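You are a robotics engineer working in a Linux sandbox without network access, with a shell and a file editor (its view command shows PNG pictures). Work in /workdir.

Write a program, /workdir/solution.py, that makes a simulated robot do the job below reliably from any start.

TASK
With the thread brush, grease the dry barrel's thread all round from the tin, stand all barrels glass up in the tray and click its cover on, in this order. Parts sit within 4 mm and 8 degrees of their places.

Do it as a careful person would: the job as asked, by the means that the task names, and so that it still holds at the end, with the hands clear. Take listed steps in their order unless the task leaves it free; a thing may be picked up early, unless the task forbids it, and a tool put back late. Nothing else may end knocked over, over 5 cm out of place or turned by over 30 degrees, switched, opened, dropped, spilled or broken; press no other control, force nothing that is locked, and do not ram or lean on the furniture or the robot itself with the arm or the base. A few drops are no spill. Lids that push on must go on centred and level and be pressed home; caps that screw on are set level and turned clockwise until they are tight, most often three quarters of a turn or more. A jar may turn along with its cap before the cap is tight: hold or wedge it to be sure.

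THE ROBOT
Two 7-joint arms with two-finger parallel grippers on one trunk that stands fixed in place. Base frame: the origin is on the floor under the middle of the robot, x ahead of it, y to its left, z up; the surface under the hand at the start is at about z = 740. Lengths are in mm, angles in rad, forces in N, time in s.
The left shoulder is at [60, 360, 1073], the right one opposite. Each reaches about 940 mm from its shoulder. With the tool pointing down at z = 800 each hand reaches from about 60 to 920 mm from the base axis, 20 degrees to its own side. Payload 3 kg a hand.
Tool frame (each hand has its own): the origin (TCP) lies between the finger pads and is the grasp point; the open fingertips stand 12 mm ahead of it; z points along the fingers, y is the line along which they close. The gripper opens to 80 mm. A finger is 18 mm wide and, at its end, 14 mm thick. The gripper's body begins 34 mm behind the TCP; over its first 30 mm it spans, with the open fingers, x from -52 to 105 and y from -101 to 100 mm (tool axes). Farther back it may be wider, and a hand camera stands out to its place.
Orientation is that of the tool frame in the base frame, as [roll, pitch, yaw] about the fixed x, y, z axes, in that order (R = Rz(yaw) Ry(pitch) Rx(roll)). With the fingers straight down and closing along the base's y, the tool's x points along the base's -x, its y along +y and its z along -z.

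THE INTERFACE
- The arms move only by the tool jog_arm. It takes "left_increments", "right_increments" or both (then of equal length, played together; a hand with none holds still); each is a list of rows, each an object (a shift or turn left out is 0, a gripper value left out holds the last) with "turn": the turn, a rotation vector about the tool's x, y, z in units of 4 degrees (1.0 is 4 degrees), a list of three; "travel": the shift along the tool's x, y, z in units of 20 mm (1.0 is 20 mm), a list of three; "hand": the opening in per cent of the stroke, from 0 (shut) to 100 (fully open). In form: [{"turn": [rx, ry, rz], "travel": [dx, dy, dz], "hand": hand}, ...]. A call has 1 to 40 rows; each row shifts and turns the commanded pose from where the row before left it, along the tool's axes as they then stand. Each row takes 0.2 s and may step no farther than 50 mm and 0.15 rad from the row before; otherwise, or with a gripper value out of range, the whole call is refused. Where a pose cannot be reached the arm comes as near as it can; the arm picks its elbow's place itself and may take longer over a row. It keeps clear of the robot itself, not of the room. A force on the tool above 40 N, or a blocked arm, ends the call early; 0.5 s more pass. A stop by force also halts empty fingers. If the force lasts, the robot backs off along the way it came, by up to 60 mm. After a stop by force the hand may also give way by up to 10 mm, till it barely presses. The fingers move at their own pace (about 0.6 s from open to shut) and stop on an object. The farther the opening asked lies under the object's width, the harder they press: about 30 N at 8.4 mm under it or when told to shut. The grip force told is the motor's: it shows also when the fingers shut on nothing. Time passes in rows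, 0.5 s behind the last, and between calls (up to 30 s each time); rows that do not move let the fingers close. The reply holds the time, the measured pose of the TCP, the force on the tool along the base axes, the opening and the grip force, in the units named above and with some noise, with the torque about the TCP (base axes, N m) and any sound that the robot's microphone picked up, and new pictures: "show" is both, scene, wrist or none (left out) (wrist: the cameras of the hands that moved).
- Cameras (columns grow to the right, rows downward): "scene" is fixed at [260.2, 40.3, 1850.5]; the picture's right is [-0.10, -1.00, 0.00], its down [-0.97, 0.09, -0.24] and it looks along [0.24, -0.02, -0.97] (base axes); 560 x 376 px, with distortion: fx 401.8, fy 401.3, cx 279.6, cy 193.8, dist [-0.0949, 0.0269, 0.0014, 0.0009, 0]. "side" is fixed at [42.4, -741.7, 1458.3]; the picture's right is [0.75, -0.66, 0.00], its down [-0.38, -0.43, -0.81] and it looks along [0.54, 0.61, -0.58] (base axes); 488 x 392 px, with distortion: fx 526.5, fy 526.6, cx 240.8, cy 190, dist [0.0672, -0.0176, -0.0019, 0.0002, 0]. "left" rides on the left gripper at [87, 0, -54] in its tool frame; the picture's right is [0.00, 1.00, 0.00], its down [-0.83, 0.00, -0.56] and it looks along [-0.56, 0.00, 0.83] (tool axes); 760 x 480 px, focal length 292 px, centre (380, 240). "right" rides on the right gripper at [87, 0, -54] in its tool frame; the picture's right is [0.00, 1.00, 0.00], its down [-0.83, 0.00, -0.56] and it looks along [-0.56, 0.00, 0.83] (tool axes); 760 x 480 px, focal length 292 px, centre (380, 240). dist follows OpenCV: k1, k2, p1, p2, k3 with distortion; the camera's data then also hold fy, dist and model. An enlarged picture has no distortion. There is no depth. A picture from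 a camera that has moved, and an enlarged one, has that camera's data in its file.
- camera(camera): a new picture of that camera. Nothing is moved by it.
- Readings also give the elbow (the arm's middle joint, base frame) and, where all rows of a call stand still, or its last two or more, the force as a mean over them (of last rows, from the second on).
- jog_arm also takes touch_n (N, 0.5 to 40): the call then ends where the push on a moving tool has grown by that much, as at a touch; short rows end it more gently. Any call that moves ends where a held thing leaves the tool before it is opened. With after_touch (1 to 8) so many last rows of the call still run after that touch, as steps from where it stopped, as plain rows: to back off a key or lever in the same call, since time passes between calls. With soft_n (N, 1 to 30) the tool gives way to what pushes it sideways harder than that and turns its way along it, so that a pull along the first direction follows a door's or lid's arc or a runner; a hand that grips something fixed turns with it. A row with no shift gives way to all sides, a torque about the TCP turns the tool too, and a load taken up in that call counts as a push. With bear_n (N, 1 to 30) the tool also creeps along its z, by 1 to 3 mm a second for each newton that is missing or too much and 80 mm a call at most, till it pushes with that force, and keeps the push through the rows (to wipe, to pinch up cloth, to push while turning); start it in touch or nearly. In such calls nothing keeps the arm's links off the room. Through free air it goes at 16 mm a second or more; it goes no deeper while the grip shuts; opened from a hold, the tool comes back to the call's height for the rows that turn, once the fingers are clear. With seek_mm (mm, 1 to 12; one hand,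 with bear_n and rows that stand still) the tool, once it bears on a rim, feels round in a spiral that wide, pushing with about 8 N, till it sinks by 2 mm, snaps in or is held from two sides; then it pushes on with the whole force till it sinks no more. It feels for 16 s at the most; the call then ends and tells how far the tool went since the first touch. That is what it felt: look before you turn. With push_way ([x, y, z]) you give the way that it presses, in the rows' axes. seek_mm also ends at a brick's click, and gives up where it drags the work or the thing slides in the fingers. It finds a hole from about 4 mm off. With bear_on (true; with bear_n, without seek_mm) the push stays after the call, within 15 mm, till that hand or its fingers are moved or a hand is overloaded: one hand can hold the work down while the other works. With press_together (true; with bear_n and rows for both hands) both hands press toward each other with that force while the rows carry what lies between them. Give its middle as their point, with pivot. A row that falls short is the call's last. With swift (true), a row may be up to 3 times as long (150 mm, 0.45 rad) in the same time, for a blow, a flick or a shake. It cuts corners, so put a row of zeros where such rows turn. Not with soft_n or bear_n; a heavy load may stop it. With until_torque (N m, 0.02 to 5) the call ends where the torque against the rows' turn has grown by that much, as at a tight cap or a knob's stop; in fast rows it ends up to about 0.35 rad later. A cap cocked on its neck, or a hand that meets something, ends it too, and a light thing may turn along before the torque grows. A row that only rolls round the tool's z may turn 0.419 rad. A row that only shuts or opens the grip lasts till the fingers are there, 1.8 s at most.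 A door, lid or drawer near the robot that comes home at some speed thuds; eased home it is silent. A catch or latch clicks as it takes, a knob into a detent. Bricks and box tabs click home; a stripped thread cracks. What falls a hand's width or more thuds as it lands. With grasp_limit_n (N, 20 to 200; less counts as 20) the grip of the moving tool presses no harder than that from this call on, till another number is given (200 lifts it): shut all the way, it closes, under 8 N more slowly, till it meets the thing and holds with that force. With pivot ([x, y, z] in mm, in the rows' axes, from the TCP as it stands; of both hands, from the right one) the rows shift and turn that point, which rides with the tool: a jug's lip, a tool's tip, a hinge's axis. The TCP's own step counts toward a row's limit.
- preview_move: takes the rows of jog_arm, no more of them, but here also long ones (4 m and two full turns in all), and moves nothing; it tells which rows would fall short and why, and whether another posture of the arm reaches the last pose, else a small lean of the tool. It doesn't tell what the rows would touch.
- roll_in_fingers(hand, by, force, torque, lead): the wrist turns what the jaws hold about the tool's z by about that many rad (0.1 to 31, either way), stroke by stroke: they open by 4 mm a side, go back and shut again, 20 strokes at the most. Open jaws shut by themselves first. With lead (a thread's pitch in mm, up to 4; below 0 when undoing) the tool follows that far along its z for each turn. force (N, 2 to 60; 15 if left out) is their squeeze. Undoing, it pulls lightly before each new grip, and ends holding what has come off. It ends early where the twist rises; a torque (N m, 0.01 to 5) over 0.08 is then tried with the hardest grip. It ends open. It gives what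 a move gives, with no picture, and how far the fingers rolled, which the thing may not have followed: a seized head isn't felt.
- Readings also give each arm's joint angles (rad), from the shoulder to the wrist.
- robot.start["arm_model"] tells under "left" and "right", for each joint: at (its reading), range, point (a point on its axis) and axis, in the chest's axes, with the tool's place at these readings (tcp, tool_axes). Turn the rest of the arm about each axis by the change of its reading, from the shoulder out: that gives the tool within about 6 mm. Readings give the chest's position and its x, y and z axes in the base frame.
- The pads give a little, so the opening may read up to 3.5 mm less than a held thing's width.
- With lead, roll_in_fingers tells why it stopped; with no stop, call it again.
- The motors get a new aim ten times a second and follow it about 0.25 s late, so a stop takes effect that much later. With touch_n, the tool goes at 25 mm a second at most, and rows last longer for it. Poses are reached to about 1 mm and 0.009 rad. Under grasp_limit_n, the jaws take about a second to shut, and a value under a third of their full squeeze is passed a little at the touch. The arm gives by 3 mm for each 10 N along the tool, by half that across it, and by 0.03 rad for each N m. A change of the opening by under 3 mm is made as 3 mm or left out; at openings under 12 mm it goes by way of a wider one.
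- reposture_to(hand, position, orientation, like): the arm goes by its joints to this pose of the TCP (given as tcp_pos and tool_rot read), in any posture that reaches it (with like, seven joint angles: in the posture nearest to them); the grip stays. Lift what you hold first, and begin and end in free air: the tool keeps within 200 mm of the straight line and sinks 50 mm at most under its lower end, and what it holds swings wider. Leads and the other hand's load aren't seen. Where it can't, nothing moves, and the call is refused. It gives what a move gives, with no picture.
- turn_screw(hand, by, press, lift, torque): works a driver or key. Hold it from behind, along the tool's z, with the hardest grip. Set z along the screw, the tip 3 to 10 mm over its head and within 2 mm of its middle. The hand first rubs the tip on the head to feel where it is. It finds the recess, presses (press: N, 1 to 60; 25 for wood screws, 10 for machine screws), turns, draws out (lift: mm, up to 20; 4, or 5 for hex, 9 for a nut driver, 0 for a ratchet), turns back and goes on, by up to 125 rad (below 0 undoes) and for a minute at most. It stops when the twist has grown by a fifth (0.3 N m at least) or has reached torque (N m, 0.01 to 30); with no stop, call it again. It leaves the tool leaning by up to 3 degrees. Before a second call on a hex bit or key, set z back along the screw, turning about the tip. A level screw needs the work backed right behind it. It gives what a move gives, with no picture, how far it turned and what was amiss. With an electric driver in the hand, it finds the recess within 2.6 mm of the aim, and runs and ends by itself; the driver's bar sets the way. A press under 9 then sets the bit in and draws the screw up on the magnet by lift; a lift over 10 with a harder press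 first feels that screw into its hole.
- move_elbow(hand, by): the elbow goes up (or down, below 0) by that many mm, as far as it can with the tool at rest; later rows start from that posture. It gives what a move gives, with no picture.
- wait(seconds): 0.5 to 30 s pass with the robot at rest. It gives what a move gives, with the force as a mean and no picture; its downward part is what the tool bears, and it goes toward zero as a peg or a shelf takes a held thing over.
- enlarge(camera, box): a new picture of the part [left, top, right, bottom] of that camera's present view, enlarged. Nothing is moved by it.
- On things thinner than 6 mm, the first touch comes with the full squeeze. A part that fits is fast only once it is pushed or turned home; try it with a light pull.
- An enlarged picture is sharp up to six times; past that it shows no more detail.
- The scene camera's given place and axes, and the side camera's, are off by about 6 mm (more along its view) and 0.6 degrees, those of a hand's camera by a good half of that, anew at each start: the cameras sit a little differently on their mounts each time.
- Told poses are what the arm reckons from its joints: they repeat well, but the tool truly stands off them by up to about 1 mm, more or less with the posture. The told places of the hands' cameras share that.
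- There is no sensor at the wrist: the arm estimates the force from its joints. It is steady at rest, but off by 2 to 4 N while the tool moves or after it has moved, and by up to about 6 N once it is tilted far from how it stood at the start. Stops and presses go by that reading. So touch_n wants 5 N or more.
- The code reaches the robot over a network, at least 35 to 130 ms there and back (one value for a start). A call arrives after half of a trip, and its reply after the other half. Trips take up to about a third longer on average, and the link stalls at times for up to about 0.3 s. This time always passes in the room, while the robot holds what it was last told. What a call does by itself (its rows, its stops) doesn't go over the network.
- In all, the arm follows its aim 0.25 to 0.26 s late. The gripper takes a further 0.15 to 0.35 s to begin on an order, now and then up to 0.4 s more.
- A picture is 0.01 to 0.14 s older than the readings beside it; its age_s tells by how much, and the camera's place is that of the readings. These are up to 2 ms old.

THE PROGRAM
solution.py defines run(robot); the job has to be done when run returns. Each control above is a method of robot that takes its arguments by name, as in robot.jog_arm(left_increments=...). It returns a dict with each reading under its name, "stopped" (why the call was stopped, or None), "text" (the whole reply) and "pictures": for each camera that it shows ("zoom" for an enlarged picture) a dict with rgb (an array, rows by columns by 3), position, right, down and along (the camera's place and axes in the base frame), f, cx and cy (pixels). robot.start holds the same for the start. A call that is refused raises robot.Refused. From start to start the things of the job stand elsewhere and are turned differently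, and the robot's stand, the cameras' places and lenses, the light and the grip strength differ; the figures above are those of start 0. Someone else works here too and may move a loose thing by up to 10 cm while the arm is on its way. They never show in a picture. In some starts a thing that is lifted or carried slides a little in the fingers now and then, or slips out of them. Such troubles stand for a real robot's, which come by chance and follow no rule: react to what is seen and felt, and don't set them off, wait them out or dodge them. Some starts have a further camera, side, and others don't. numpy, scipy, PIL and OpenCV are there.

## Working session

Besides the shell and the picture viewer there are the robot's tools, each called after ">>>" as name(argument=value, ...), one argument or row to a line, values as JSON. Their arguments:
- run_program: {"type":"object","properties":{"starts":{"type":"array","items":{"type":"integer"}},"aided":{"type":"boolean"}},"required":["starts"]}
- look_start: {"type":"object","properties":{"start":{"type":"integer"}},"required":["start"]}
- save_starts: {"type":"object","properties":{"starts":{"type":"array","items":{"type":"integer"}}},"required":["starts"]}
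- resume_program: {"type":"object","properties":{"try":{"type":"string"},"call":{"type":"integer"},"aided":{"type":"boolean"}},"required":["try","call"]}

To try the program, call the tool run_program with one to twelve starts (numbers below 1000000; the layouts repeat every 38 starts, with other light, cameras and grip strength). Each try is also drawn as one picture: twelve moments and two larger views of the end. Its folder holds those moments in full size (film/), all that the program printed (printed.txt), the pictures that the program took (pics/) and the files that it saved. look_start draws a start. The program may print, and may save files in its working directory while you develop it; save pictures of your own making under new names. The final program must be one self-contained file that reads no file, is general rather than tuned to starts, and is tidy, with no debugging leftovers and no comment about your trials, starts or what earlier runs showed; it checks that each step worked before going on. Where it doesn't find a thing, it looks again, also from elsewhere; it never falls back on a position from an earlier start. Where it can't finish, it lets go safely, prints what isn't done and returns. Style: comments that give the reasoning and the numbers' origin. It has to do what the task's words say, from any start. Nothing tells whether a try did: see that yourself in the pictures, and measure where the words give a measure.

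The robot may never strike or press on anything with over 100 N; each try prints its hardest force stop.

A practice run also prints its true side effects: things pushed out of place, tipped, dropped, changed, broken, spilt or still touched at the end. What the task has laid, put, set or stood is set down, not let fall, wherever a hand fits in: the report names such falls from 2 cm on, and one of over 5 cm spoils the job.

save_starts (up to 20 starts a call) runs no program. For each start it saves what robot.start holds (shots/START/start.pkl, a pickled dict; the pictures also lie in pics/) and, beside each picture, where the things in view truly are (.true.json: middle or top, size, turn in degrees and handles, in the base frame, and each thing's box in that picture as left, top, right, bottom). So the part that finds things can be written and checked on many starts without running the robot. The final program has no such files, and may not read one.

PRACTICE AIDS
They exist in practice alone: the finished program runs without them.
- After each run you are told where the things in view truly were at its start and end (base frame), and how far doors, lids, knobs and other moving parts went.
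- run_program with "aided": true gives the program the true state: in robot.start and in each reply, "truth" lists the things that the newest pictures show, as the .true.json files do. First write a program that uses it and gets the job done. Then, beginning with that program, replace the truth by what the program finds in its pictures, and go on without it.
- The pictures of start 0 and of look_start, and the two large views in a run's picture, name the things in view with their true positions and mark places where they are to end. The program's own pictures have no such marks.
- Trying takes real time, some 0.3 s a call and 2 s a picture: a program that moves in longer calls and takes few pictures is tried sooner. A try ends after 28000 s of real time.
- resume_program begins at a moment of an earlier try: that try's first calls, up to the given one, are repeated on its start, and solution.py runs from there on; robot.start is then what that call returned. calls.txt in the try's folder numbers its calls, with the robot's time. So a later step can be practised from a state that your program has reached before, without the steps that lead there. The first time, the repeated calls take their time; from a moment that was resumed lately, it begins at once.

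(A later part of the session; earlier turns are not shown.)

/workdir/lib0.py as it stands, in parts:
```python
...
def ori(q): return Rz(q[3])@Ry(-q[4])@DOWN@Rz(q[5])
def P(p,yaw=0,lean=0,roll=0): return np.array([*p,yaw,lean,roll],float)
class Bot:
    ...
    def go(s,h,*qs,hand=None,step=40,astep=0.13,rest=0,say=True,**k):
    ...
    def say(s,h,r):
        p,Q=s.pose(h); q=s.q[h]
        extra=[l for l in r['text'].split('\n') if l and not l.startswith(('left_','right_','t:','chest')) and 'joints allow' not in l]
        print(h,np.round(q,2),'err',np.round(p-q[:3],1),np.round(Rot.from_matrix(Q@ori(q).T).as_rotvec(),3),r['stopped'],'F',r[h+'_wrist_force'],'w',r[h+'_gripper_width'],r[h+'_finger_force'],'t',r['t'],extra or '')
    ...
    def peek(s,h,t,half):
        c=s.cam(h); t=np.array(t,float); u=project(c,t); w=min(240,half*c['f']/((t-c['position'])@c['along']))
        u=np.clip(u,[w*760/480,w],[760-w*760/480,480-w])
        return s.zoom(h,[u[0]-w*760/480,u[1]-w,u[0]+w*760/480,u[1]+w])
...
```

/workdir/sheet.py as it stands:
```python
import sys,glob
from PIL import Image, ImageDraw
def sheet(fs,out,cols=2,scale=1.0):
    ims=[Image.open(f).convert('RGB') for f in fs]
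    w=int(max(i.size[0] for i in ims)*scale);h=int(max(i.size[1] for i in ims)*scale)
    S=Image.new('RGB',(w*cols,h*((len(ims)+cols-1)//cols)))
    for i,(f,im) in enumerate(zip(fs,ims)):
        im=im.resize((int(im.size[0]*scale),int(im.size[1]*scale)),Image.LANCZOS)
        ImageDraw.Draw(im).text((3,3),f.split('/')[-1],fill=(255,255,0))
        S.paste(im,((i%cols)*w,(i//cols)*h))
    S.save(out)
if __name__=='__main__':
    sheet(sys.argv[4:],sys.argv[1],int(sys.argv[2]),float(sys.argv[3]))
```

View /workdir/view/a.png

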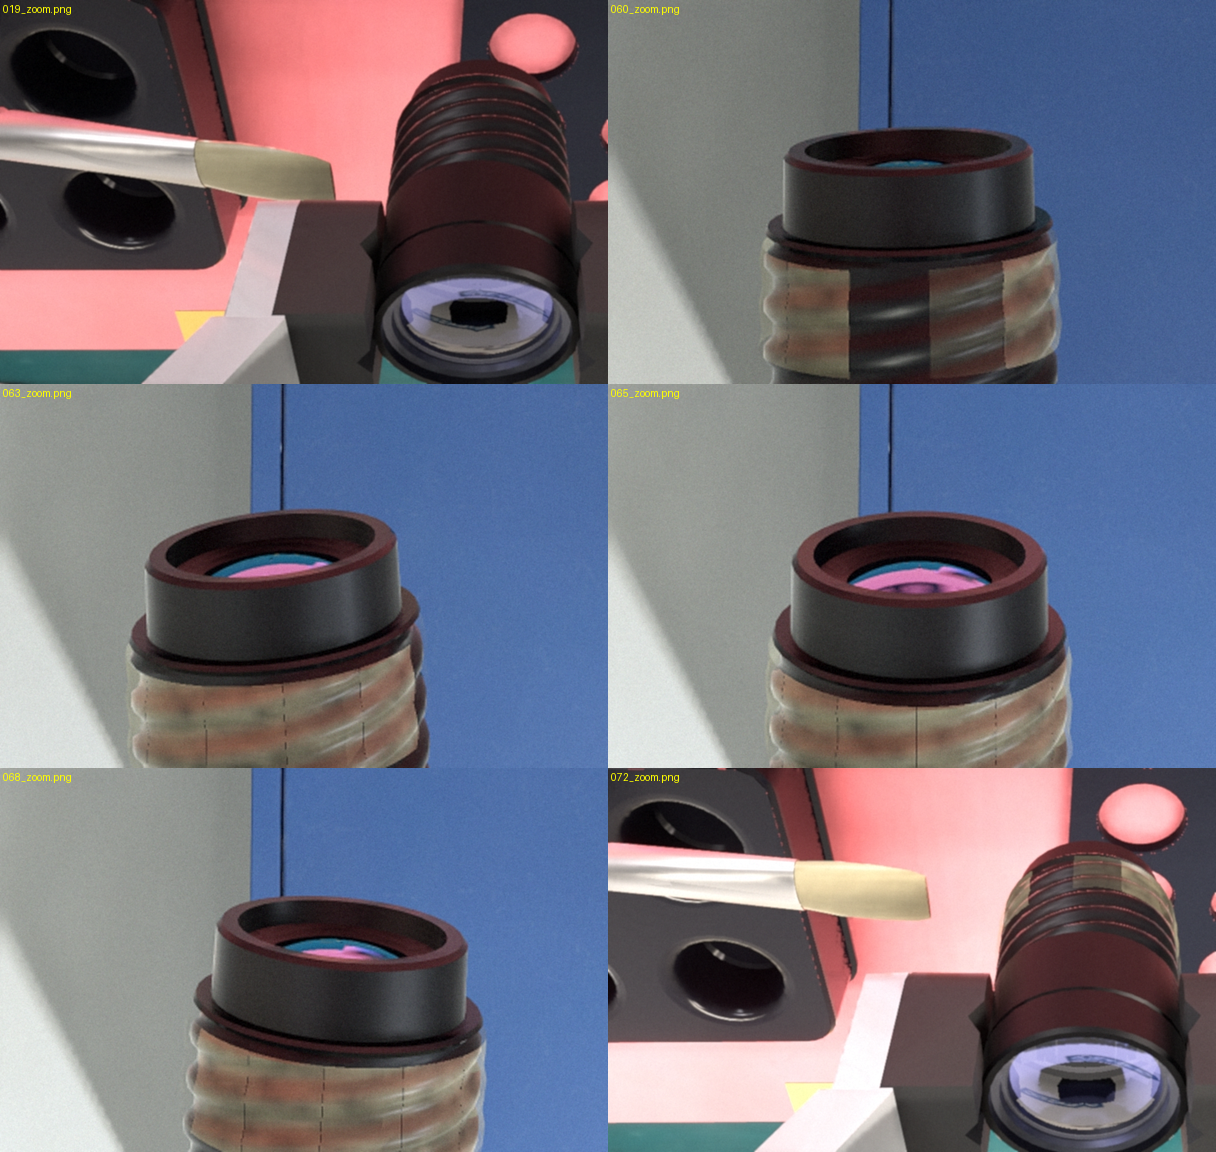

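```bash
cd /workdir
cat > solution.py <<'E'
exec(open('/workdir/lib0.py').read())
def run(robot):
    b=Bot(robot); L,R='left','right'
    T={t['name']:t for t in robot.start['truth']}
    d=np.array(T['dry barrel']['centre']); br=np.array(T['thread brush']['centre']); tin=np.array(T['grease tin']['centre'])
    b.go(R,P((450,-250,950)),say=False)
    b.go(L,P((600,100,950)),P((d[0],d[1],840)),hand=40,say=False)
    b.go(L,P((d[0],d[1],786.5)),step=15,rest=1)
    b.go(L,P((d[0],d[1],786.5)),hand=0,rest=3)
    W=np.array([520,120,870.]); foot=W[2]-35.4
    b.go(L,P((d[0],d[1],870)),P(W),step=25,say=False)
    g=np.radians(22); H=np.pi/2
    gp=br+[0,-35,0]
    b.go(R,P(gp+[0,0,70],H,g),hand=28,say=False)
    b.go(R,P(gp,H,g),step=15,rest=1,say=False)
    b.go(R,P(gp,H,g),hand=0,rest=3)
    b.go(R,P(gp+[0,0,70],H,g),step=20,say=False)
    tip=np.array([-140*np.cos(g),0,140*np.sin(g)])
    def at(p,el,yaw=H):
        q=P((0,0,0),yaw,g+el); q[:3]=np.array(p)-ori(q)@tip; return q
    el=np.radians(-45)
    b.go(R,at((tin[0],tin[1],820),el),at((tin[0],tin[1],780),el),say=False)
    b.go(R,at((tin[0],tin[1],765.5),el),step=8,rest=3)
    b.go(R,at((tin[0],tin[1],830),el),step=15,say=False)
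    el=np.radians(8)
    def side(off,h,past=5): return at((W[0]+off,W[1]+past,foot+h),el)
    b.go(R,side(0,9,-70),side(0,9,-25),rest=1)
    for a in (0,0.8,-0.8):
        b.go(L,P(W,a),say=False,rest=1); b.peek(L,(520,100,foot+12),30)
    b.go(L,P(W,0),say=False)
    b.go(R,side(-24,9,-25),side(-24,9),rest=1)
    for off in (-20,-18,-17,-16,-15,-14,-13):
        b.go(R,side(off,9),step=3,rest=3); b.peek(L,(510,115,foot+12),20)
E
```

```text
(no output)
```

>>> run_program(
  starts=[0],
  aided=true,
)

```text
start 0: the program ran to its end; ended at 50 s after 35 calls; force stops 0; side effects: tu dry is still touched; picture: runs/012_start0/film.png
truly, at the start (base frame, mm): thread brush middle [420.0, -95.0, 774.0], turned 90.0 degrees; dry barrel middle [692.0, -39.0, 770.0], turned -128.0 degrees; small blister tray middle [590.0, -45.0, 763.0], turned -90.0 degrees; finished barrel middle [427.0, 76.0, 770.0], turned 19.0 degrees; finished barrel middle [493.0, 280.0, 770.0], turned -170.0 degrees; finished barrel middle [499.0, 26.0, 770.0], turned -10.0 degrees; finished barrel middle [677.0, 278.0, 770.0], turned -40.0 degrees; finished barrel middle [476.0, -104.0, 770.0], turned -99.0 degrees; finished barrel middle [708.0, 184.0, 770.0], turned -34.0 degrees; finished barrel middle [586.0, 253.0, 770.0], turned -30.0 degrees; small clear cover middle [575.0, -422.0, 762.0], turned 80.0 degrees; grease tin middle [517.0, -193.0, 762.0], turned -81.0 degrees; lot hole plate middle [575.0, 165.0, 754.0], turned -94.0 degrees; tray leaflet middle [860.0, 80.0, 873.0], turned -96.0 degrees
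truly, at the end (base frame, mm): thread brush middle [506.0, 21.0, 830.0], turned 91.0 degrees; dry barrel middle [520.0, 120.0, 853.0], turned -127.0 degrees; small blister tray middle [590.0, -45.0, 763.0], turned -90.0 degrees; finished barrel middle [427.0, 76.0, 770.0], turned 19.0 degrees; finished barrel middle [493.0, 280.0, 770.0], turned -170.0 degrees; finished barrel middle [499.0, 26.0, 770.0], turned -10.0 degrees; finished barrel middle [677.0, 278.0, 770.0], turned -40.0 degrees; finished barrel middle [476.0, -104.0, 770.0], turned -99.0 degrees; finished barrel middle [708.0, 184.0, 770.0], turned -34.0 degrees; finished barrel middle [586.0, 253.0, 770.0], turned -30.0 degrees; small clear cover middle [575.0, -422.0, 762.0], turned 80.0 degrees; lot hole plate middle [575.0, 165.0, 754.0], turned -94.0 degrees; grease tin middle [517.0, -193.0, 762.0], turned -81.0 degrees; tray leaflet middle [860.0, 80.0, 873.0], turned -96.0 degrees
left [692.  -39.  786.5   0.    0.    0. ] err [-0.5 -0.1  0.7] [ 0.     0.002 -0.001] None F [-1.6, 0.6, 1.5] w 40.1 0.1 t 6.6 
left [692.  -39.  786.5   0.    0.    0. ] err [-0.6 -0.1  0.7] [ 0.     0.002 -0.001] None F [-1.7, 0.6, 1.5] w 22.8 30.5 t 8.4 
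right [ 420.   -130.    774.      1.57    0.38    0.  ] err [0.2 0.  0.1] [ 0.003 -0.    -0.   ] None F [2.1, 0.5, -0.5] w 7.5 30.0 t 18.6 
right [ 517.   -291.99  864.49    1.57   -0.4     0.  ] err [ 1.2 -0.   0.7] [ 0.003 -0.001  0.   ] None F [-1.3, -1.7, 3.1] w 7.5 29.9 t 23.9 
right [520.   -43.64 824.12   1.57   0.52   0.  ] err [ 0.5  0.9 -0.5] [-0.001 -0.001  0.005] None F [-0.4, -0.7, -0.7] w 7.5 30.2 t 28.4 
right [496.   -13.64 824.12   1.57   0.52   0.  ] err [0.7 0.8 0.1] [-0.001  0.001  0.006] None F [0.3, 0.4, -1.2] w 7.5 29.9 t 38.5 
right [500.   -13.64 824.12   1.57   0.52   0.  ] err [ 0.7  0.5 -0.2] [-0.001 -0.001  0.005] None F [0.2, 1.5, -0.5] w 7.5 30.4 t 40.1 
right [502.   -13.64 824.12   1.57   0.52   0.  ] err [ 0.6  0.3 -0.2] [-0.001 -0.001  0.005] None F [-0.1, 1.6, -0.2] w 7.5 30.2 t 41.6 
right [503.   -13.64 824.12   1.57   0.52   0.  ] err [ 0.6  0.2 -0. ] [-0.001 -0.001  0.005] None F [0.0, 1.6, -0.2] w 7.5 30.1 t 43.2 
right [504.   -13.64 824.12   1.57   0.52   0.  ] err [ 0.3  0.1 -0.3] [-0.001 -0.     0.002] None F [-0.8, 1.5, 0.1] w 7.5 30.4 t 44.7 
right [505.   -13.64 824.12   1.57   0.52   0.  ] err [ 0.1  0.1 -0.4] [-0.001  0.     0.005] None F [-1.8, 1.9, -0.3] w 7.5 29.7 t 46.2 
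right [506.   -13.64 824.12   1.57   0.52   0.  ] err [-0.1  0.2 -0.2] [ 0.    -0.001  0.006] None F [-2.2, 2.0, -0.1] w 7.5 30.6 t 47.7 
right [507.   -13.64 824.12   1.57   0.52   0.  ] err [-0.1  0.2 -0.2] [ 0.    -0.001  0.008] None F [-2.7, 2.1, 0.1] w 7.5 30.4 t 49.4
```

```bash
cd /workdir; ls runs/012_start0/pics | grep png | tr '\n' ' '; python3 sheet.py view/a.png 3 0.55 $(ls runs/012_start0/pics/*zoom.png | sed -n '1,4p;6,10p'); tail -22 runs/012_start0/calls.txt | cut -c1-100
```

```text
000_left.png 000_right.png 000_scene.png 000_side.png 020_zoom.png 022_zoom.png 025_zoom.png 029_zoom.png 032_zoom.png 034_zoom.png 036_zoom.png 039_zoom.png 041_zoom.png 043_zoom.png 14 29.4 s jog_arm
15 29.4 s enlarge
16 31.6 s jog_arm
17 31.8 s enlarge
18 35.2 s jog_arm
19 35.3 s enlarge
20 37.3 s jog_arm
21 38.5 s jog_arm
22 40.1 s jog_arm
23 40.2 s enlarge
24 41.6 s jog_arm
25 41.8 s enlarge
26 43.2 s jog_arm
27 43.3 s enlarge
28 44.7 s jog_arm
29 44.8 s enlarge
30 46.2 s jog_arm
31 46.3 s enlarge
32 47.7 s jog_arm
33 47.8 s enlarge
34 49.4 s jog_arm
35 49.5 s enlarge
```

View /workdir/view/a.png

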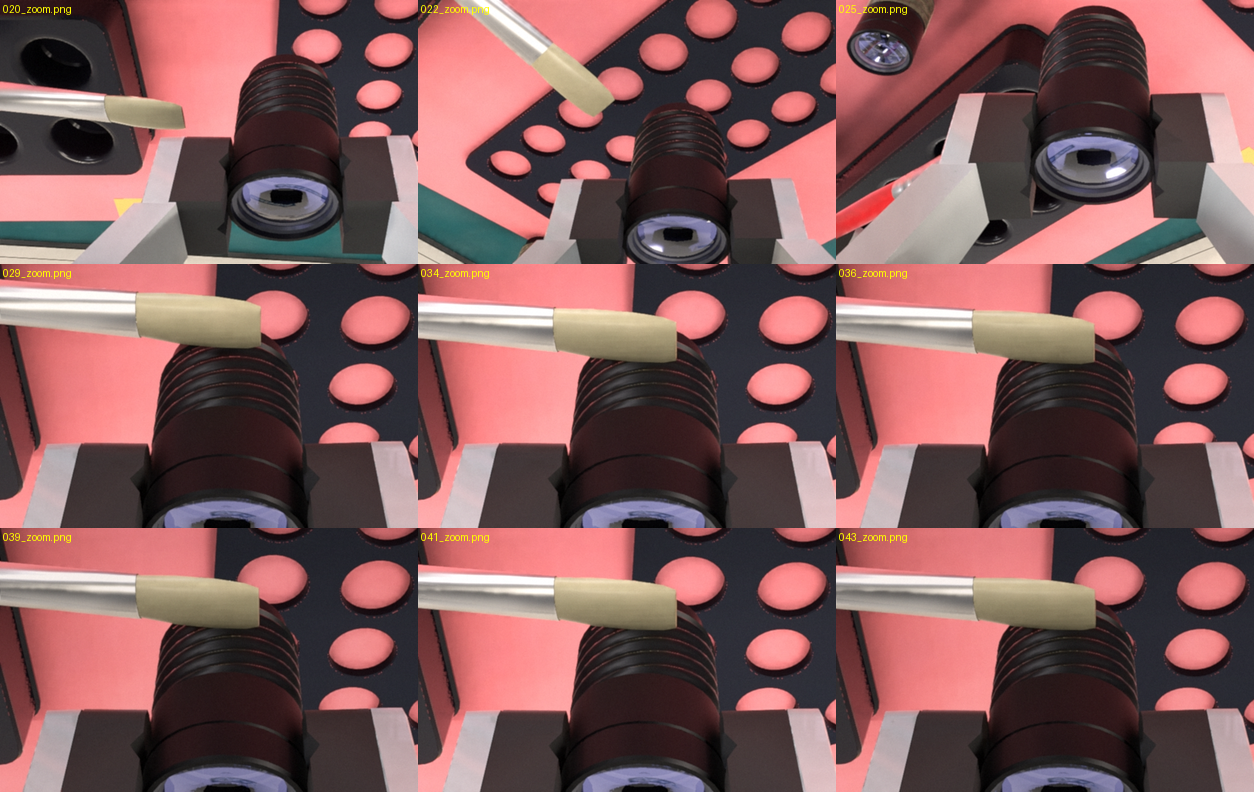

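```bash
cd /workdir; cat > solution.py <<'E'
exec(open('/workdir/lib0.py').read())
def run(robot):
    b=Bot(robot); L,R='left','right'
    W=np.array([520,120,870.]); foot=W[2]-35.4
    g=np.radians(22); H=np.pi/2
    tip=np.array([-140*np.cos(g),0,140*np.sin(g)])
    def at(p,el,yaw=H):
        q=P((0,0,0),yaw,g+el); q[:3]=np.array(p)-ori(q)@tip; return q
    el=np.radians(8)
    def side(off,h,past=5): return at((W[0]+off,W[1]+past,foot+h),el)
    b.q[R]=side(-24,9); b.cmd[R]=(b.q[R][:3].copy(),ori(b.q[R])); b.q[L]=P(W); b.cmd[L]=(W.copy(),ori(P(W)))
    def show(sg,angs):
        b.go(R,side(sg*24,9),side(sg*24,9,-25),side(0,-25,-25),say=False)
        for a in angs:
            b.go(L,P(W,a),say=False,rest=1); b.peek(R,(520,120,foot+12),20)
        b.go(R,side(0,9,-25),say=False)
    def one(sg,h,to,over=14.5):
        b.go(R,side(sg*24,h,-25),side(sg*24,h),say=False); b.go(R,side(sg*over,h),step=4,rest=1)
        r=b.go(L,P(W,to),astep=.11,say=False); b.say(R,r)
    b.go(L,P(W,0.6),say=False)
    b.go(R,side(-14.5,9),step=4,rest=1); r=b.go(L,P(W,-3.0),astep=.11,say=False); b.say(R,r)
    show(-1,(-3,-1.2,.6))
    one(1,9,-3.0); show(1,(-3,-1.2,.6))
    one(-1,16,-3.0); b.go(R,side(-24,16),side(-24,16,-25),say=False); one(1,16,.6); show(1,(.6,-1.2,-3))
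    b.go(L,P(W,0),say=False,rest=1); b.peek(L,(520,100,foot+12),30)
E
```

```text
(no output)
```

>>> resume_program(
  try="runs/012_start0",
  call=21,
  aided=true,
)

```text
start 0: the program ran to its end; ended at 117 s after 39 calls; force stops 0; side effects: tu dry is still touched; picture: runs/013_start0/film.png
truly, at the start (base frame, mm): thread brush middle [420.0, -95.0, 774.0], turned 90.0 degrees; dry barrel middle [692.0, -39.0, 770.0], turned -128.0 degrees; small blister tray middle [590.0, -45.0, 763.0], turned -90.0 degrees; finished barrel middle [427.0, 76.0, 770.0], turned 19.0 degrees; finished barrel middle [493.0, 280.0, 770.0], turned -170.0 degrees; finished barrel middle [499.0, 26.0, 770.0], turned -10.0 degrees; finished barrel middle [677.0, 278.0, 770.0], turned -40.0 degrees; finished barrel middle [476.0, -104.0, 770.0], turned -99.0 degrees; finished barrel middle [708.0, 184.0, 770.0], turned -34.0 degrees; finished barrel middle [586.0, 253.0, 770.0], turned -30.0 degrees; small clear cover middle [575.0, -422.0, 762.0], turned 80.0 degrees; grease tin middle [517.0, -193.0, 762.0], turned -81.0 degrees; lot hole plate middle [575.0, 165.0, 754.0], turned -94.0 degrees; tray leaflet middle [860.0, 80.0, 873.0], turned -96.0 degrees
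truly, at the end (base frame, mm): thread brush middle [520.0, -9.0, 830.0], turned 90.0 degrees; dry barrel middle [520.0, 119.0, 853.0], turned -127.0 degrees; small blister tray middle [590.0, -45.0, 763.0], turned -90.0 degrees; finished barrel middle [427.0, 76.0, 770.0], turned 19.0 degrees; finished barrel middle [493.0, 280.0, 770.0], turned -170.0 degrees; finished barrel middle [499.0, 26.0, 770.0], turned -10.0 degrees; finished barrel middle [677.0, 278.0, 770.0], turned -40.0 degrees; finished barrel middle [476.0, -104.0, 770.0], turned -99.0 degrees; finished barrel middle [708.0, 184.0, 770.0], turned -34.0 degrees; finished barrel middle [586.0, 253.0, 770.0], turned -30.0 degrees; small clear cover middle [575.0, -422.0, 762.0], turned 80.0 degrees; lot hole plate middle [575.0, 165.0, 754.0], turned -94.0 degrees; grease tin middle [517.0, -193.0, 762.0], turned -81.0 degrees; tray leaflet middle [860.0, 80.0, 873.0], turned -96.0 degrees
right [505.5  -13.64 824.12   1.57   0.52   0.  ] err [ 0.4  0.5 -0.2] [-0.001 -0.     0.007] None F [-2.0, 0.5, -0.7] w 7.5 29.6 t 41.5 
right [505.5  -13.64 824.12   1.57   0.52   0.  ] err [ 0.3  0.7 -0.3] [-0.002  0.     0.009] None F [-2.4, 2.7, 0.0] w 7.5 29.9 t 48.7 
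right [534.5  -13.64 824.12   1.57   0.52   0.  ] err [0.5 0.6 0.6] [-0.002  0.002 -0.001] None F [1.1, 0.3, -0.8] w 7.5 30.1 t 61.9 
right [534.5  -13.64 824.12   1.57   0.52   0.  ] err [0.2 0.7 0.6] [-0.002  0.001  0.005] None F [0.8, 0.2, -1.3] w 7.5 30.3 t 69.1 
right [505.5  -13.64 831.12   1.57   0.52   0.  ] err [ 0.2  0.4 -0. ] [ 0.    -0.001  0.01 ] None F [-2.5, 1.1, 0.0] w 7.5 29.8 t 82.3 
right [505.5  -13.64 831.12   1.57   0.52   0.  ] err [ 0.5  0.5 -0. ] [-0.002 -0.001  0.006] None F [-0.6, 3.0, -1.2] w 7.5 29.8 t 89.5 
right [534.5  -13.64 831.12   1.57   0.52   0.  ] err [ 0.8  0.6 -0.2] [-0.002 -0.001 -0.003] None F [1.9, 0.4, -0.4] w 7.5 29.8 t 93.2 
right [534.5  -13.64 831.12   1.57   0.52   0.  ] err [ 0.9  0.5 -0.1] [-0.002  0.     0.002] None F [1.1, -0.6, -0.6] w 7.5 30.2 t 100.4
```

```bash
cd /workdir; python3 sheet.py view/a.png 3 0.5 $(ls runs/013_start0/pics/*zoom.png | tail -10)
```

```text
(no output)
```

View /workdir/view/a.png

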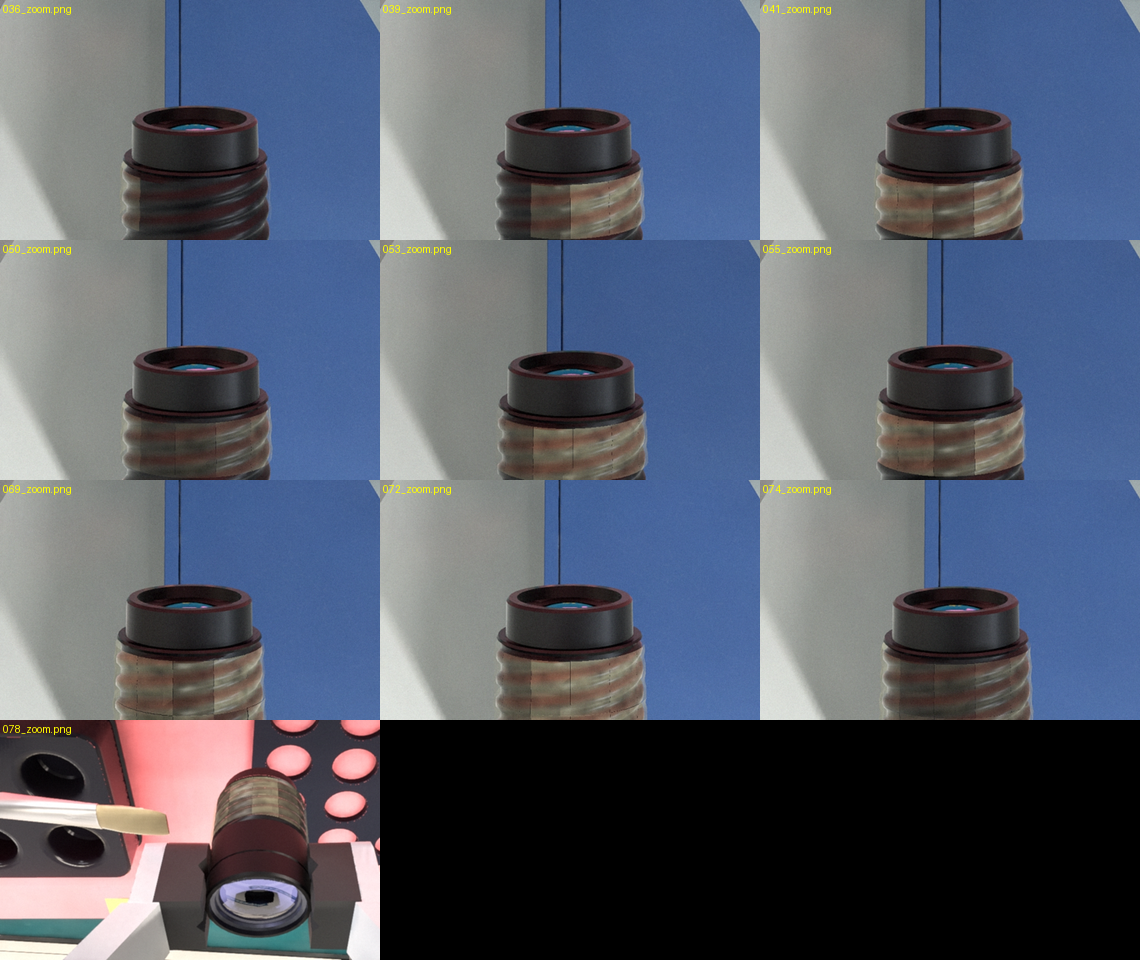

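```bash
cd /workdir
cat > solution.py <<'E'
exec(open('/workdir/lib0.py').read())
def run(robot):
    b=Bot(robot); L,R='left','right'
    T={t['name']:t for t in robot.start['truth']}
    c=np.array(T['small clear cover']['centre'],float)-[1,.85,0]; t=np.array(T['small blister tray']['centre'],float)-[1,.85,0]
    ca=np.radians(T['small clear cover']['yaw']); ta=np.radians(90)
    b.go(R,P((c[0],c[1],900),ca),hand=45,say=False)
    b.go(R,P((c[0],c[1],783),ca),step=15,rest=1)
    robot.camera(camera=R)
    b.go(R,P((c[0],c[1],783),ca),hand=0,rest=4)
    b.go(R,P((c[0],c[1],870),ca),step=15,rest=1)
    robot.camera(camera=R)
    b.go(R,P((t[0],t[1],870),ta),step=25,rest=1)
    robot.camera(camera=R)
    b.go(R,P((t[0],t[1],822),ta),step=15,rest=2)
    robot.camera(camera=R)
    b.go(L,P((590,190,900),-1.57,0.3),say=False)
    for z in (812,806,802,800,798,796,794,792,790):
        r=b.go(R,P((t[0],t[1],z),ta),step=2,rest=2); print(r.get('sound'), r['right_moment'])
        if z in (806,798,790) or r['stopped']: b.peek(L,(590,48,765),35)
        if r['stopped']: break
    print(r['text'], r.keys())
E
```

```text
(no output)
```

>>> run_program(
  starts=[0],
  aided=true,
)

```text
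start 0: the program ran to its end; ended at 31 s after 23 calls; force stops 1, the hardest at 42 N; side effects: tu cover is still touched; picture: runs/014_start0/film.png
truly, at the start (base frame, mm): thread brush middle [420.0, -95.0, 774.0], turned 90.0 degrees; dry barrel middle [692.0, -39.0, 770.0], turned -128.0 degrees; small blister tray middle [590.0, -45.0, 763.0], turned -90.0 degrees; finished barrel middle [427.0, 76.0, 770.0], turned 19.0 degrees; finished barrel middle [493.0, 280.0, 770.0], turned -170.0 degrees; finished barrel middle [499.0, 26.0, 770.0], turned -10.0 degrees; finished barrel middle [677.0, 278.0, 770.0], turned -40.0 degrees; finished barrel middle [476.0, -104.0, 770.0], turned -99.0 degrees; finished barrel middle [708.0, 184.0, 770.0], turned -34.0 degrees; finished barrel middle [586.0, 253.0, 770.0], turned -30.0 degrees; small clear cover middle [575.0, -422.0, 762.0], turned 80.0 degrees; grease tin middle [517.0, -193.0, 762.0], turned -81.0 degrees; lot hole plate middle [575.0, 165.0, 754.0], turned -94.0 degrees; tray leaflet middle [860.0, 80.0, 873.0], turned -96.0 degrees
truly, at the end (base frame, mm): thread brush middle [420.0, -95.0, 774.0], turned 90.0 degrees; dry barrel middle [692.0, -39.0, 770.0], turned -128.0 degrees; small blister tray middle [592.0, -44.0, 763.0], turned -90.0 degrees; finished barrel middle [427.0, 76.0, 770.0], turned 19.0 degrees; finished barrel middle [493.0, 280.0, 770.0], turned -170.0 degrees; finished barrel middle [499.0, 26.0, 770.0], turned -10.0 degrees; finished barrel middle [677.0, 278.0, 770.0], turned -40.0 degrees; finished barrel middle [476.0, -104.0, 770.0], turned -99.0 degrees; finished barrel middle [708.0, 184.0, 770.0], turned -34.0 degrees; finished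 barrel middle [586.0, 253.0, 770.0], turned -30.0 degrees; small clear cover middle [592.0, -44.0, 790.0], turned 90.0 degrees; lot hole plate middle [575.0, 165.0, 754.0], turned -94.0 degrees; grease tin middle [517.0, -193.0, 762.0], turned -81.0 degrees; tray leaflet middle [860.0, 80.0, 873.0], turned -96.0 degrees
.23]
right [589.   -45.85 796.     1.57   0.     0.  ] err [ 0.7  0.9 13.7] [ 0.003 -0.006 -0.003] None F [-7.7, -4.5, 28.2] w 21.4 29.9 t 27.6 
None [-0.14, 0.14, 0.22]
right [589.   -45.85 794.     1.57   0.     0.  ] err [ 0.9  1.1 15.7] [ 0.005 -0.008 -0.003] None F [-9.4, -5.6, 32.4] w 21.4 30.1 t 28.8 
None [-0.12, 0.12, 0.23]
right [589.   -45.85 792.     1.57   0.     0.  ] err [ 1.2  1.1 17.5] [ 0.007 -0.007 -0.003] None F [-10.9, -6.5, 36.3] w 21.4 30.5 t 30.0 
None [-0.08, 0.14, 0.24]
right [589.   -45.85 790.     1.57   0.     0.  ] err [ 2.5  1.  19.4] [ 0.007 -0.009 -0.003] stopped in row 2 (right hand): the force on the tool passed its limit at 42 N (the readings are from after the stop); the commanded pose is now the measured one F [-2.6, -1.5, 4.8] w 21.4 30.2 t 31.0 ['stops so far: 1, the hardest at 42 N', 'stopped in row 2 (right hand): the force on the tool passed its limit at 42 N (the readings are from after the stop); the commanded pose is now the measured one']
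None [-0.01, -0.14, 0.24]
t: 31.0
left_tcp_pos: [589.3, 190.0, 900.1]
left_tool_rot: [3.14, 0.304, 1.572]
left_wrist_force: [-2.2, 0.5, 2.2]
left_moment: [0.02, -0.28, 0.12]
left_gripper_width: 79.9
left_finger_force: 0.0
left_joint angles: [0.07, 0.262, 0.197, 2.241, 0.435, 0.607, -1.665]
left_elbow: [217.9, 333.1, 1357.1]
right_tcp_pos: [591.5, -44.9, 809.4]
right_tool_rot: [-3.133, 0.007, -1.574]
right_wrist_force: [-2.6, -1.5, 4.8]
right_moment: [-0.01, -0.14, 0.24]
right_gripper_width: 21.4
right_finger_force: 30.2
right_joint angles: [0.396, 0.6, 0.138, 1.955, -0.138, 0.585, -0.942]
right_elbow: [283.0, -253.9, 1286.9]
right joints allow a turn about the tool's z of: [3.665, -3.142]
chest position: [-0.0, -0.0, 1072.9]
chest axes: [[1.0, 0.0001, 0.0001], [-0.0001, 1.0, 0.0], [-0.0001, 0.0, 1.0]]
stops so far: 1, the hardest at 42 N
stopped in row 2 (right hand): the force on the tool passed its limit at 42 N (the readings are from after the stop); the commanded pose is now the measured one dict_keys(['stopped', 'text', 't', 'left_tcp_pos', 'left_tool_rot', 'left_wrist_force', 'left_moment', 'left_gripper_width', 'left_finger_force', 'left_joint angles', 'left_elbow', 'right_tcp_pos', 'right_tool_rot', 'right_wrist_force', 'right_moment', 'right_gripper_width', 'right_finger_force', 'right_joint angles', 'right_elbow', "right joints allow a turn about the tool's z of", 'chest position', 'chest axes', 'stops so far', 'stopped in row 2 (right hand)', 'truth', 'pictures'])
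```

```bash
cd /workdir; head -22 runs/014_start0/printed.txt | cut -c1-170; python3 sheet.py view/a.png 3 0.55 $(ls runs/014_start0/pics/*.png | grep -v 000_)
```

```text
right [ 574.   -422.85  783.      1.4     0.      0.  ] err [ 0.  -0.4 -0.3] [ 0.004 -0.     0.   ] None F [0.4, -0.5, -1.4] w 44.9 0.0 t 5.2 
right [ 574.   -422.85  783.      1.4     0.      0.  ] err [ 0.  -0.4 -0.1] [0.002 0.    0.   ] None F [0.4, -0.4, -1.1] w 21.4 30.1 t 7.3 
right [ 574.   -422.85  870.      1.4     0.      0.  ] err [ 0.4 -0.4 -0.4] [ 0.004 -0.     0.   ] None F [-0.7, 1.0, -1.8] w 21.4 30.3 t 9.3 
right [589.   -45.85 870.     1.57   0.     0.  ] err [-0.7  0.2 -0.4] [ 0.004 -0.002 -0.002] None F [-0.1, 1.0, -1.6] w 21.4 29.8 t 13.4 
right [589.   -45.85 822.     1.57   0.     0.  ] err [-0.3 -0.4 -0.6] [ 0.002 -0.002 -0.002] None F [0.4, 0.7, 0.0] w 21.4 30.0 t 15.3 
right [589.   -45.85 812.     1.57   0.     0.  ] err [ 0.  -0.1 -0.1] [ 0.002 -0.002 -0.002] None F [-0.2, -0.1, 0.1] w 21.4 29.5 t 20.6 
None [0.03, -0.05, 0.2]
right [589.   -45.85 806.     1.57   0.     0.  ] err [0.4 0.6 4.9] [ 0.002 -0.004 -0.003] None F [-0.6, -1.2, 10.0] w 21.4 29.9 t 22.2 
None [-0.16, 0.08, 0.24]
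right [589.   -45.85 802.     1.57   0.     0.  ] err [0.2 0.5 7.5] [ 0.002 -0.004 -0.003] None F [-3.9, -2.4, 16.3] w 21.4 29.6 t 23.7 ['heard: snap']
None [-0.13, 0.08, 0.23]
right [589.   -45.85 800.     1.57   0.     0.  ] err [0.4 0.6 9.5] [ 0.002 -0.004 -0.003] None F [-4.5, -2.6, 20.6] w 21.4 30.1 t 25.1 
None [-0.18, 0.15, 0.22]
right [589.   -45.85 798.     1.57   0.     0.  ] err [ 0.6  0.6 11.5] [ 0.002 -0.004 -0.003] None F [-6.1, -3.5, 24.1] w 21.4 29.5 t 26.3 
None [-0.17, 0.14, 0.23]
right [589.   -45.85 796.     1.57   0.     0.  ] err [ 0.7  0.9 13.7] [ 0.003 -0.006 -0.003] None F [-7.7, -4.5, 28.2] w 21.4 29.9 t 27.6 
None [-0.14, 0.14, 0.22]
right [589.   -45.85 794.     1.57   0.     0.  ] err [ 0.9  1.1 15.7] [ 0.005 -0.008 -0.003] None F [-9.4, -5.6, 32.4] w 21.4 30.1 t 28.8 
None [-0.12, 0.12, 0.23]
right [589.   -45.85 792.     1.57   0.     0.  ] err [ 1.2  1.1 17.5] [ 0.007 -0.007 -0.003] None F [-10.9, -6.5, 36.3] w 21.4 30.5 t 30.0 
None [-0.08, 0.14, 0.24]
right [589.   -45.85 790.     1.57   0.     0.  ] err [ 2.5  1.  19.4] [ 0.007 -0.009 -0.003] stopped in row 2 (right hand): the force on the tool passed its limit at 42 
```

View /workdir/view/a.png

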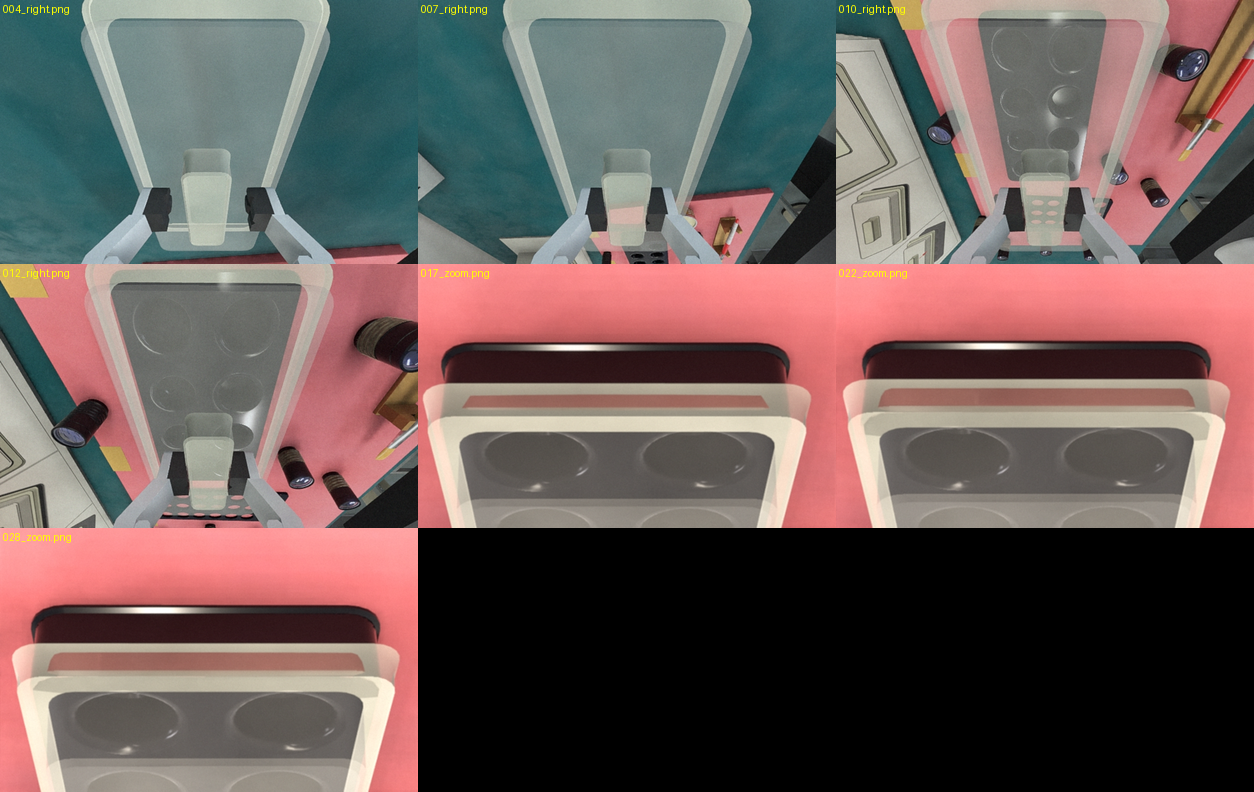

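```bash
cd /workdir
cat > solution.py <<'E'
exec(open('/workdir/lib0.py').read())
import json
def run(robot):
    b=Bot(robot); L,R='left','right'
    SH={L:np.array([60,360.]),R:np.array([60,-360.])}
    T={}; log=[]
    def snap(h,tag):
        r=robot.camera(camera=h); d=r['pictures'][h]
        for t in r.get('truth',[]):
            if not any(u['name']==t['name'] and np.linalg.norm(np.subtract(u['centre'],t['centre']))<8 for u in T.values()): T[len(T)]=t
        log.append(dict(tag=tag,hand=h,truth=r.get('truth',[]),pos=np.array(d['position']).tolist(),tcp=r[h+'_tcp_pos'],rot=r[h+'_tool_rot']))
    PARK={L:P((380,470,1020)),R:P((380,-500,1020))}
    b.go(R,PARK[R],say=False)
    for q in (P((400,130,1020)),P((620,130,1020)),P((600,270,1020),-1.57),P((600,-100,1020),1.2)):
        b.go(L,q,rest=1,say=False); snap(L,'survey')
    b.go(L,PARK[L],say=False)
    for q in (P((400,-450,1020)),P((640,-450,1020)),P((620,-150,1020)),P((400,-150,1020)),P((600,-300,1020),1.57),P((600,-50,1020),-1.2)):
        b.go(R,q,rest=1,say=False); snap(R,'survey')
    rng=np.random.default_rng(int(abs(robot.start['left_tcp_pos'][0]*10)))
    things=list(T.values())
    def hover(h,p,yaw,lean,tag,z=858):
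        r=b.go(h,P((p[0],p[1],z),yaw,lean),rest=1,say=False)
        if r['stopped']: print('stop',tag,r['stopped'])
        snap(h,tag)
    for h in (R,L):
        bar=[t for t in things if 'barrel' in t['name'] and (np.linalg.norm(t['centre'][:2]-SH[h])<=np.linalg.norm(t['centre'][:2]-SH[L if h==R else R]))]
        near=min([t for t in things if 'barrel' in t['name']],key=lambda t:np.linalg.norm(np.subtract(t['centre'][:2],(500,-80 if h==R else 80))))
        az=np.arctan2(*(near['centre'][:2]-SH[h])[::-1]); sg=1 if h==R else -1
        for dy,lean in ((-1.4,0),(0,0.45),(1.5,0),(2.8,-0.3)):
            hover(h,near['centre'],az+sg*dy,lean,'cal')
        for t in bar:
            v=t['centre'][:2]-SH[h]; d=np.linalg.norm(v); az=np.arctan2(v[1],v[0])
            lean=np.clip((d-760)/220,0,.55)
            b.go(h,P((*b.q[h][:2],900),az if lean else 0,lean),say=False)
            hover(h,t['centre'],(az*0.6 if lean else rng.uniform(-.5,.5)),lean,'barrel')
        if h==R:
            for t in things:
                v=t['centre'][:2]-SH[h]; d=np.linalg.norm(v); az=np.arctan2(v[1],v[0]); lean=np.clip((d-780)/220,0,.55)
                a=(np.radians(t['yaw'])-az+1.2)%np.pi-1.2+az
                if 'brush' in t['name']: hover(h,np.add(t['centre'],(0,-35,0)),1.57,.38,'brush',860)
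                if 'tin' in t['name']: hover(h,t['centre'],1.0,0,'tin')
                if 'cover' in t['name']: hover(h,t['centre'],az if lean else a,lean,'cover',900)
                if 'blister' in t['name']: hover(h,t['centre'],az,lean,'tray',900)
        b.go(h,P((*b.q[h][:2],950),0,0.2),PARK[h],say=False)
    json.dump(dict(log=log,things=list(T.values())),open('log.json','w'))
E
```

```text
(no output)
```

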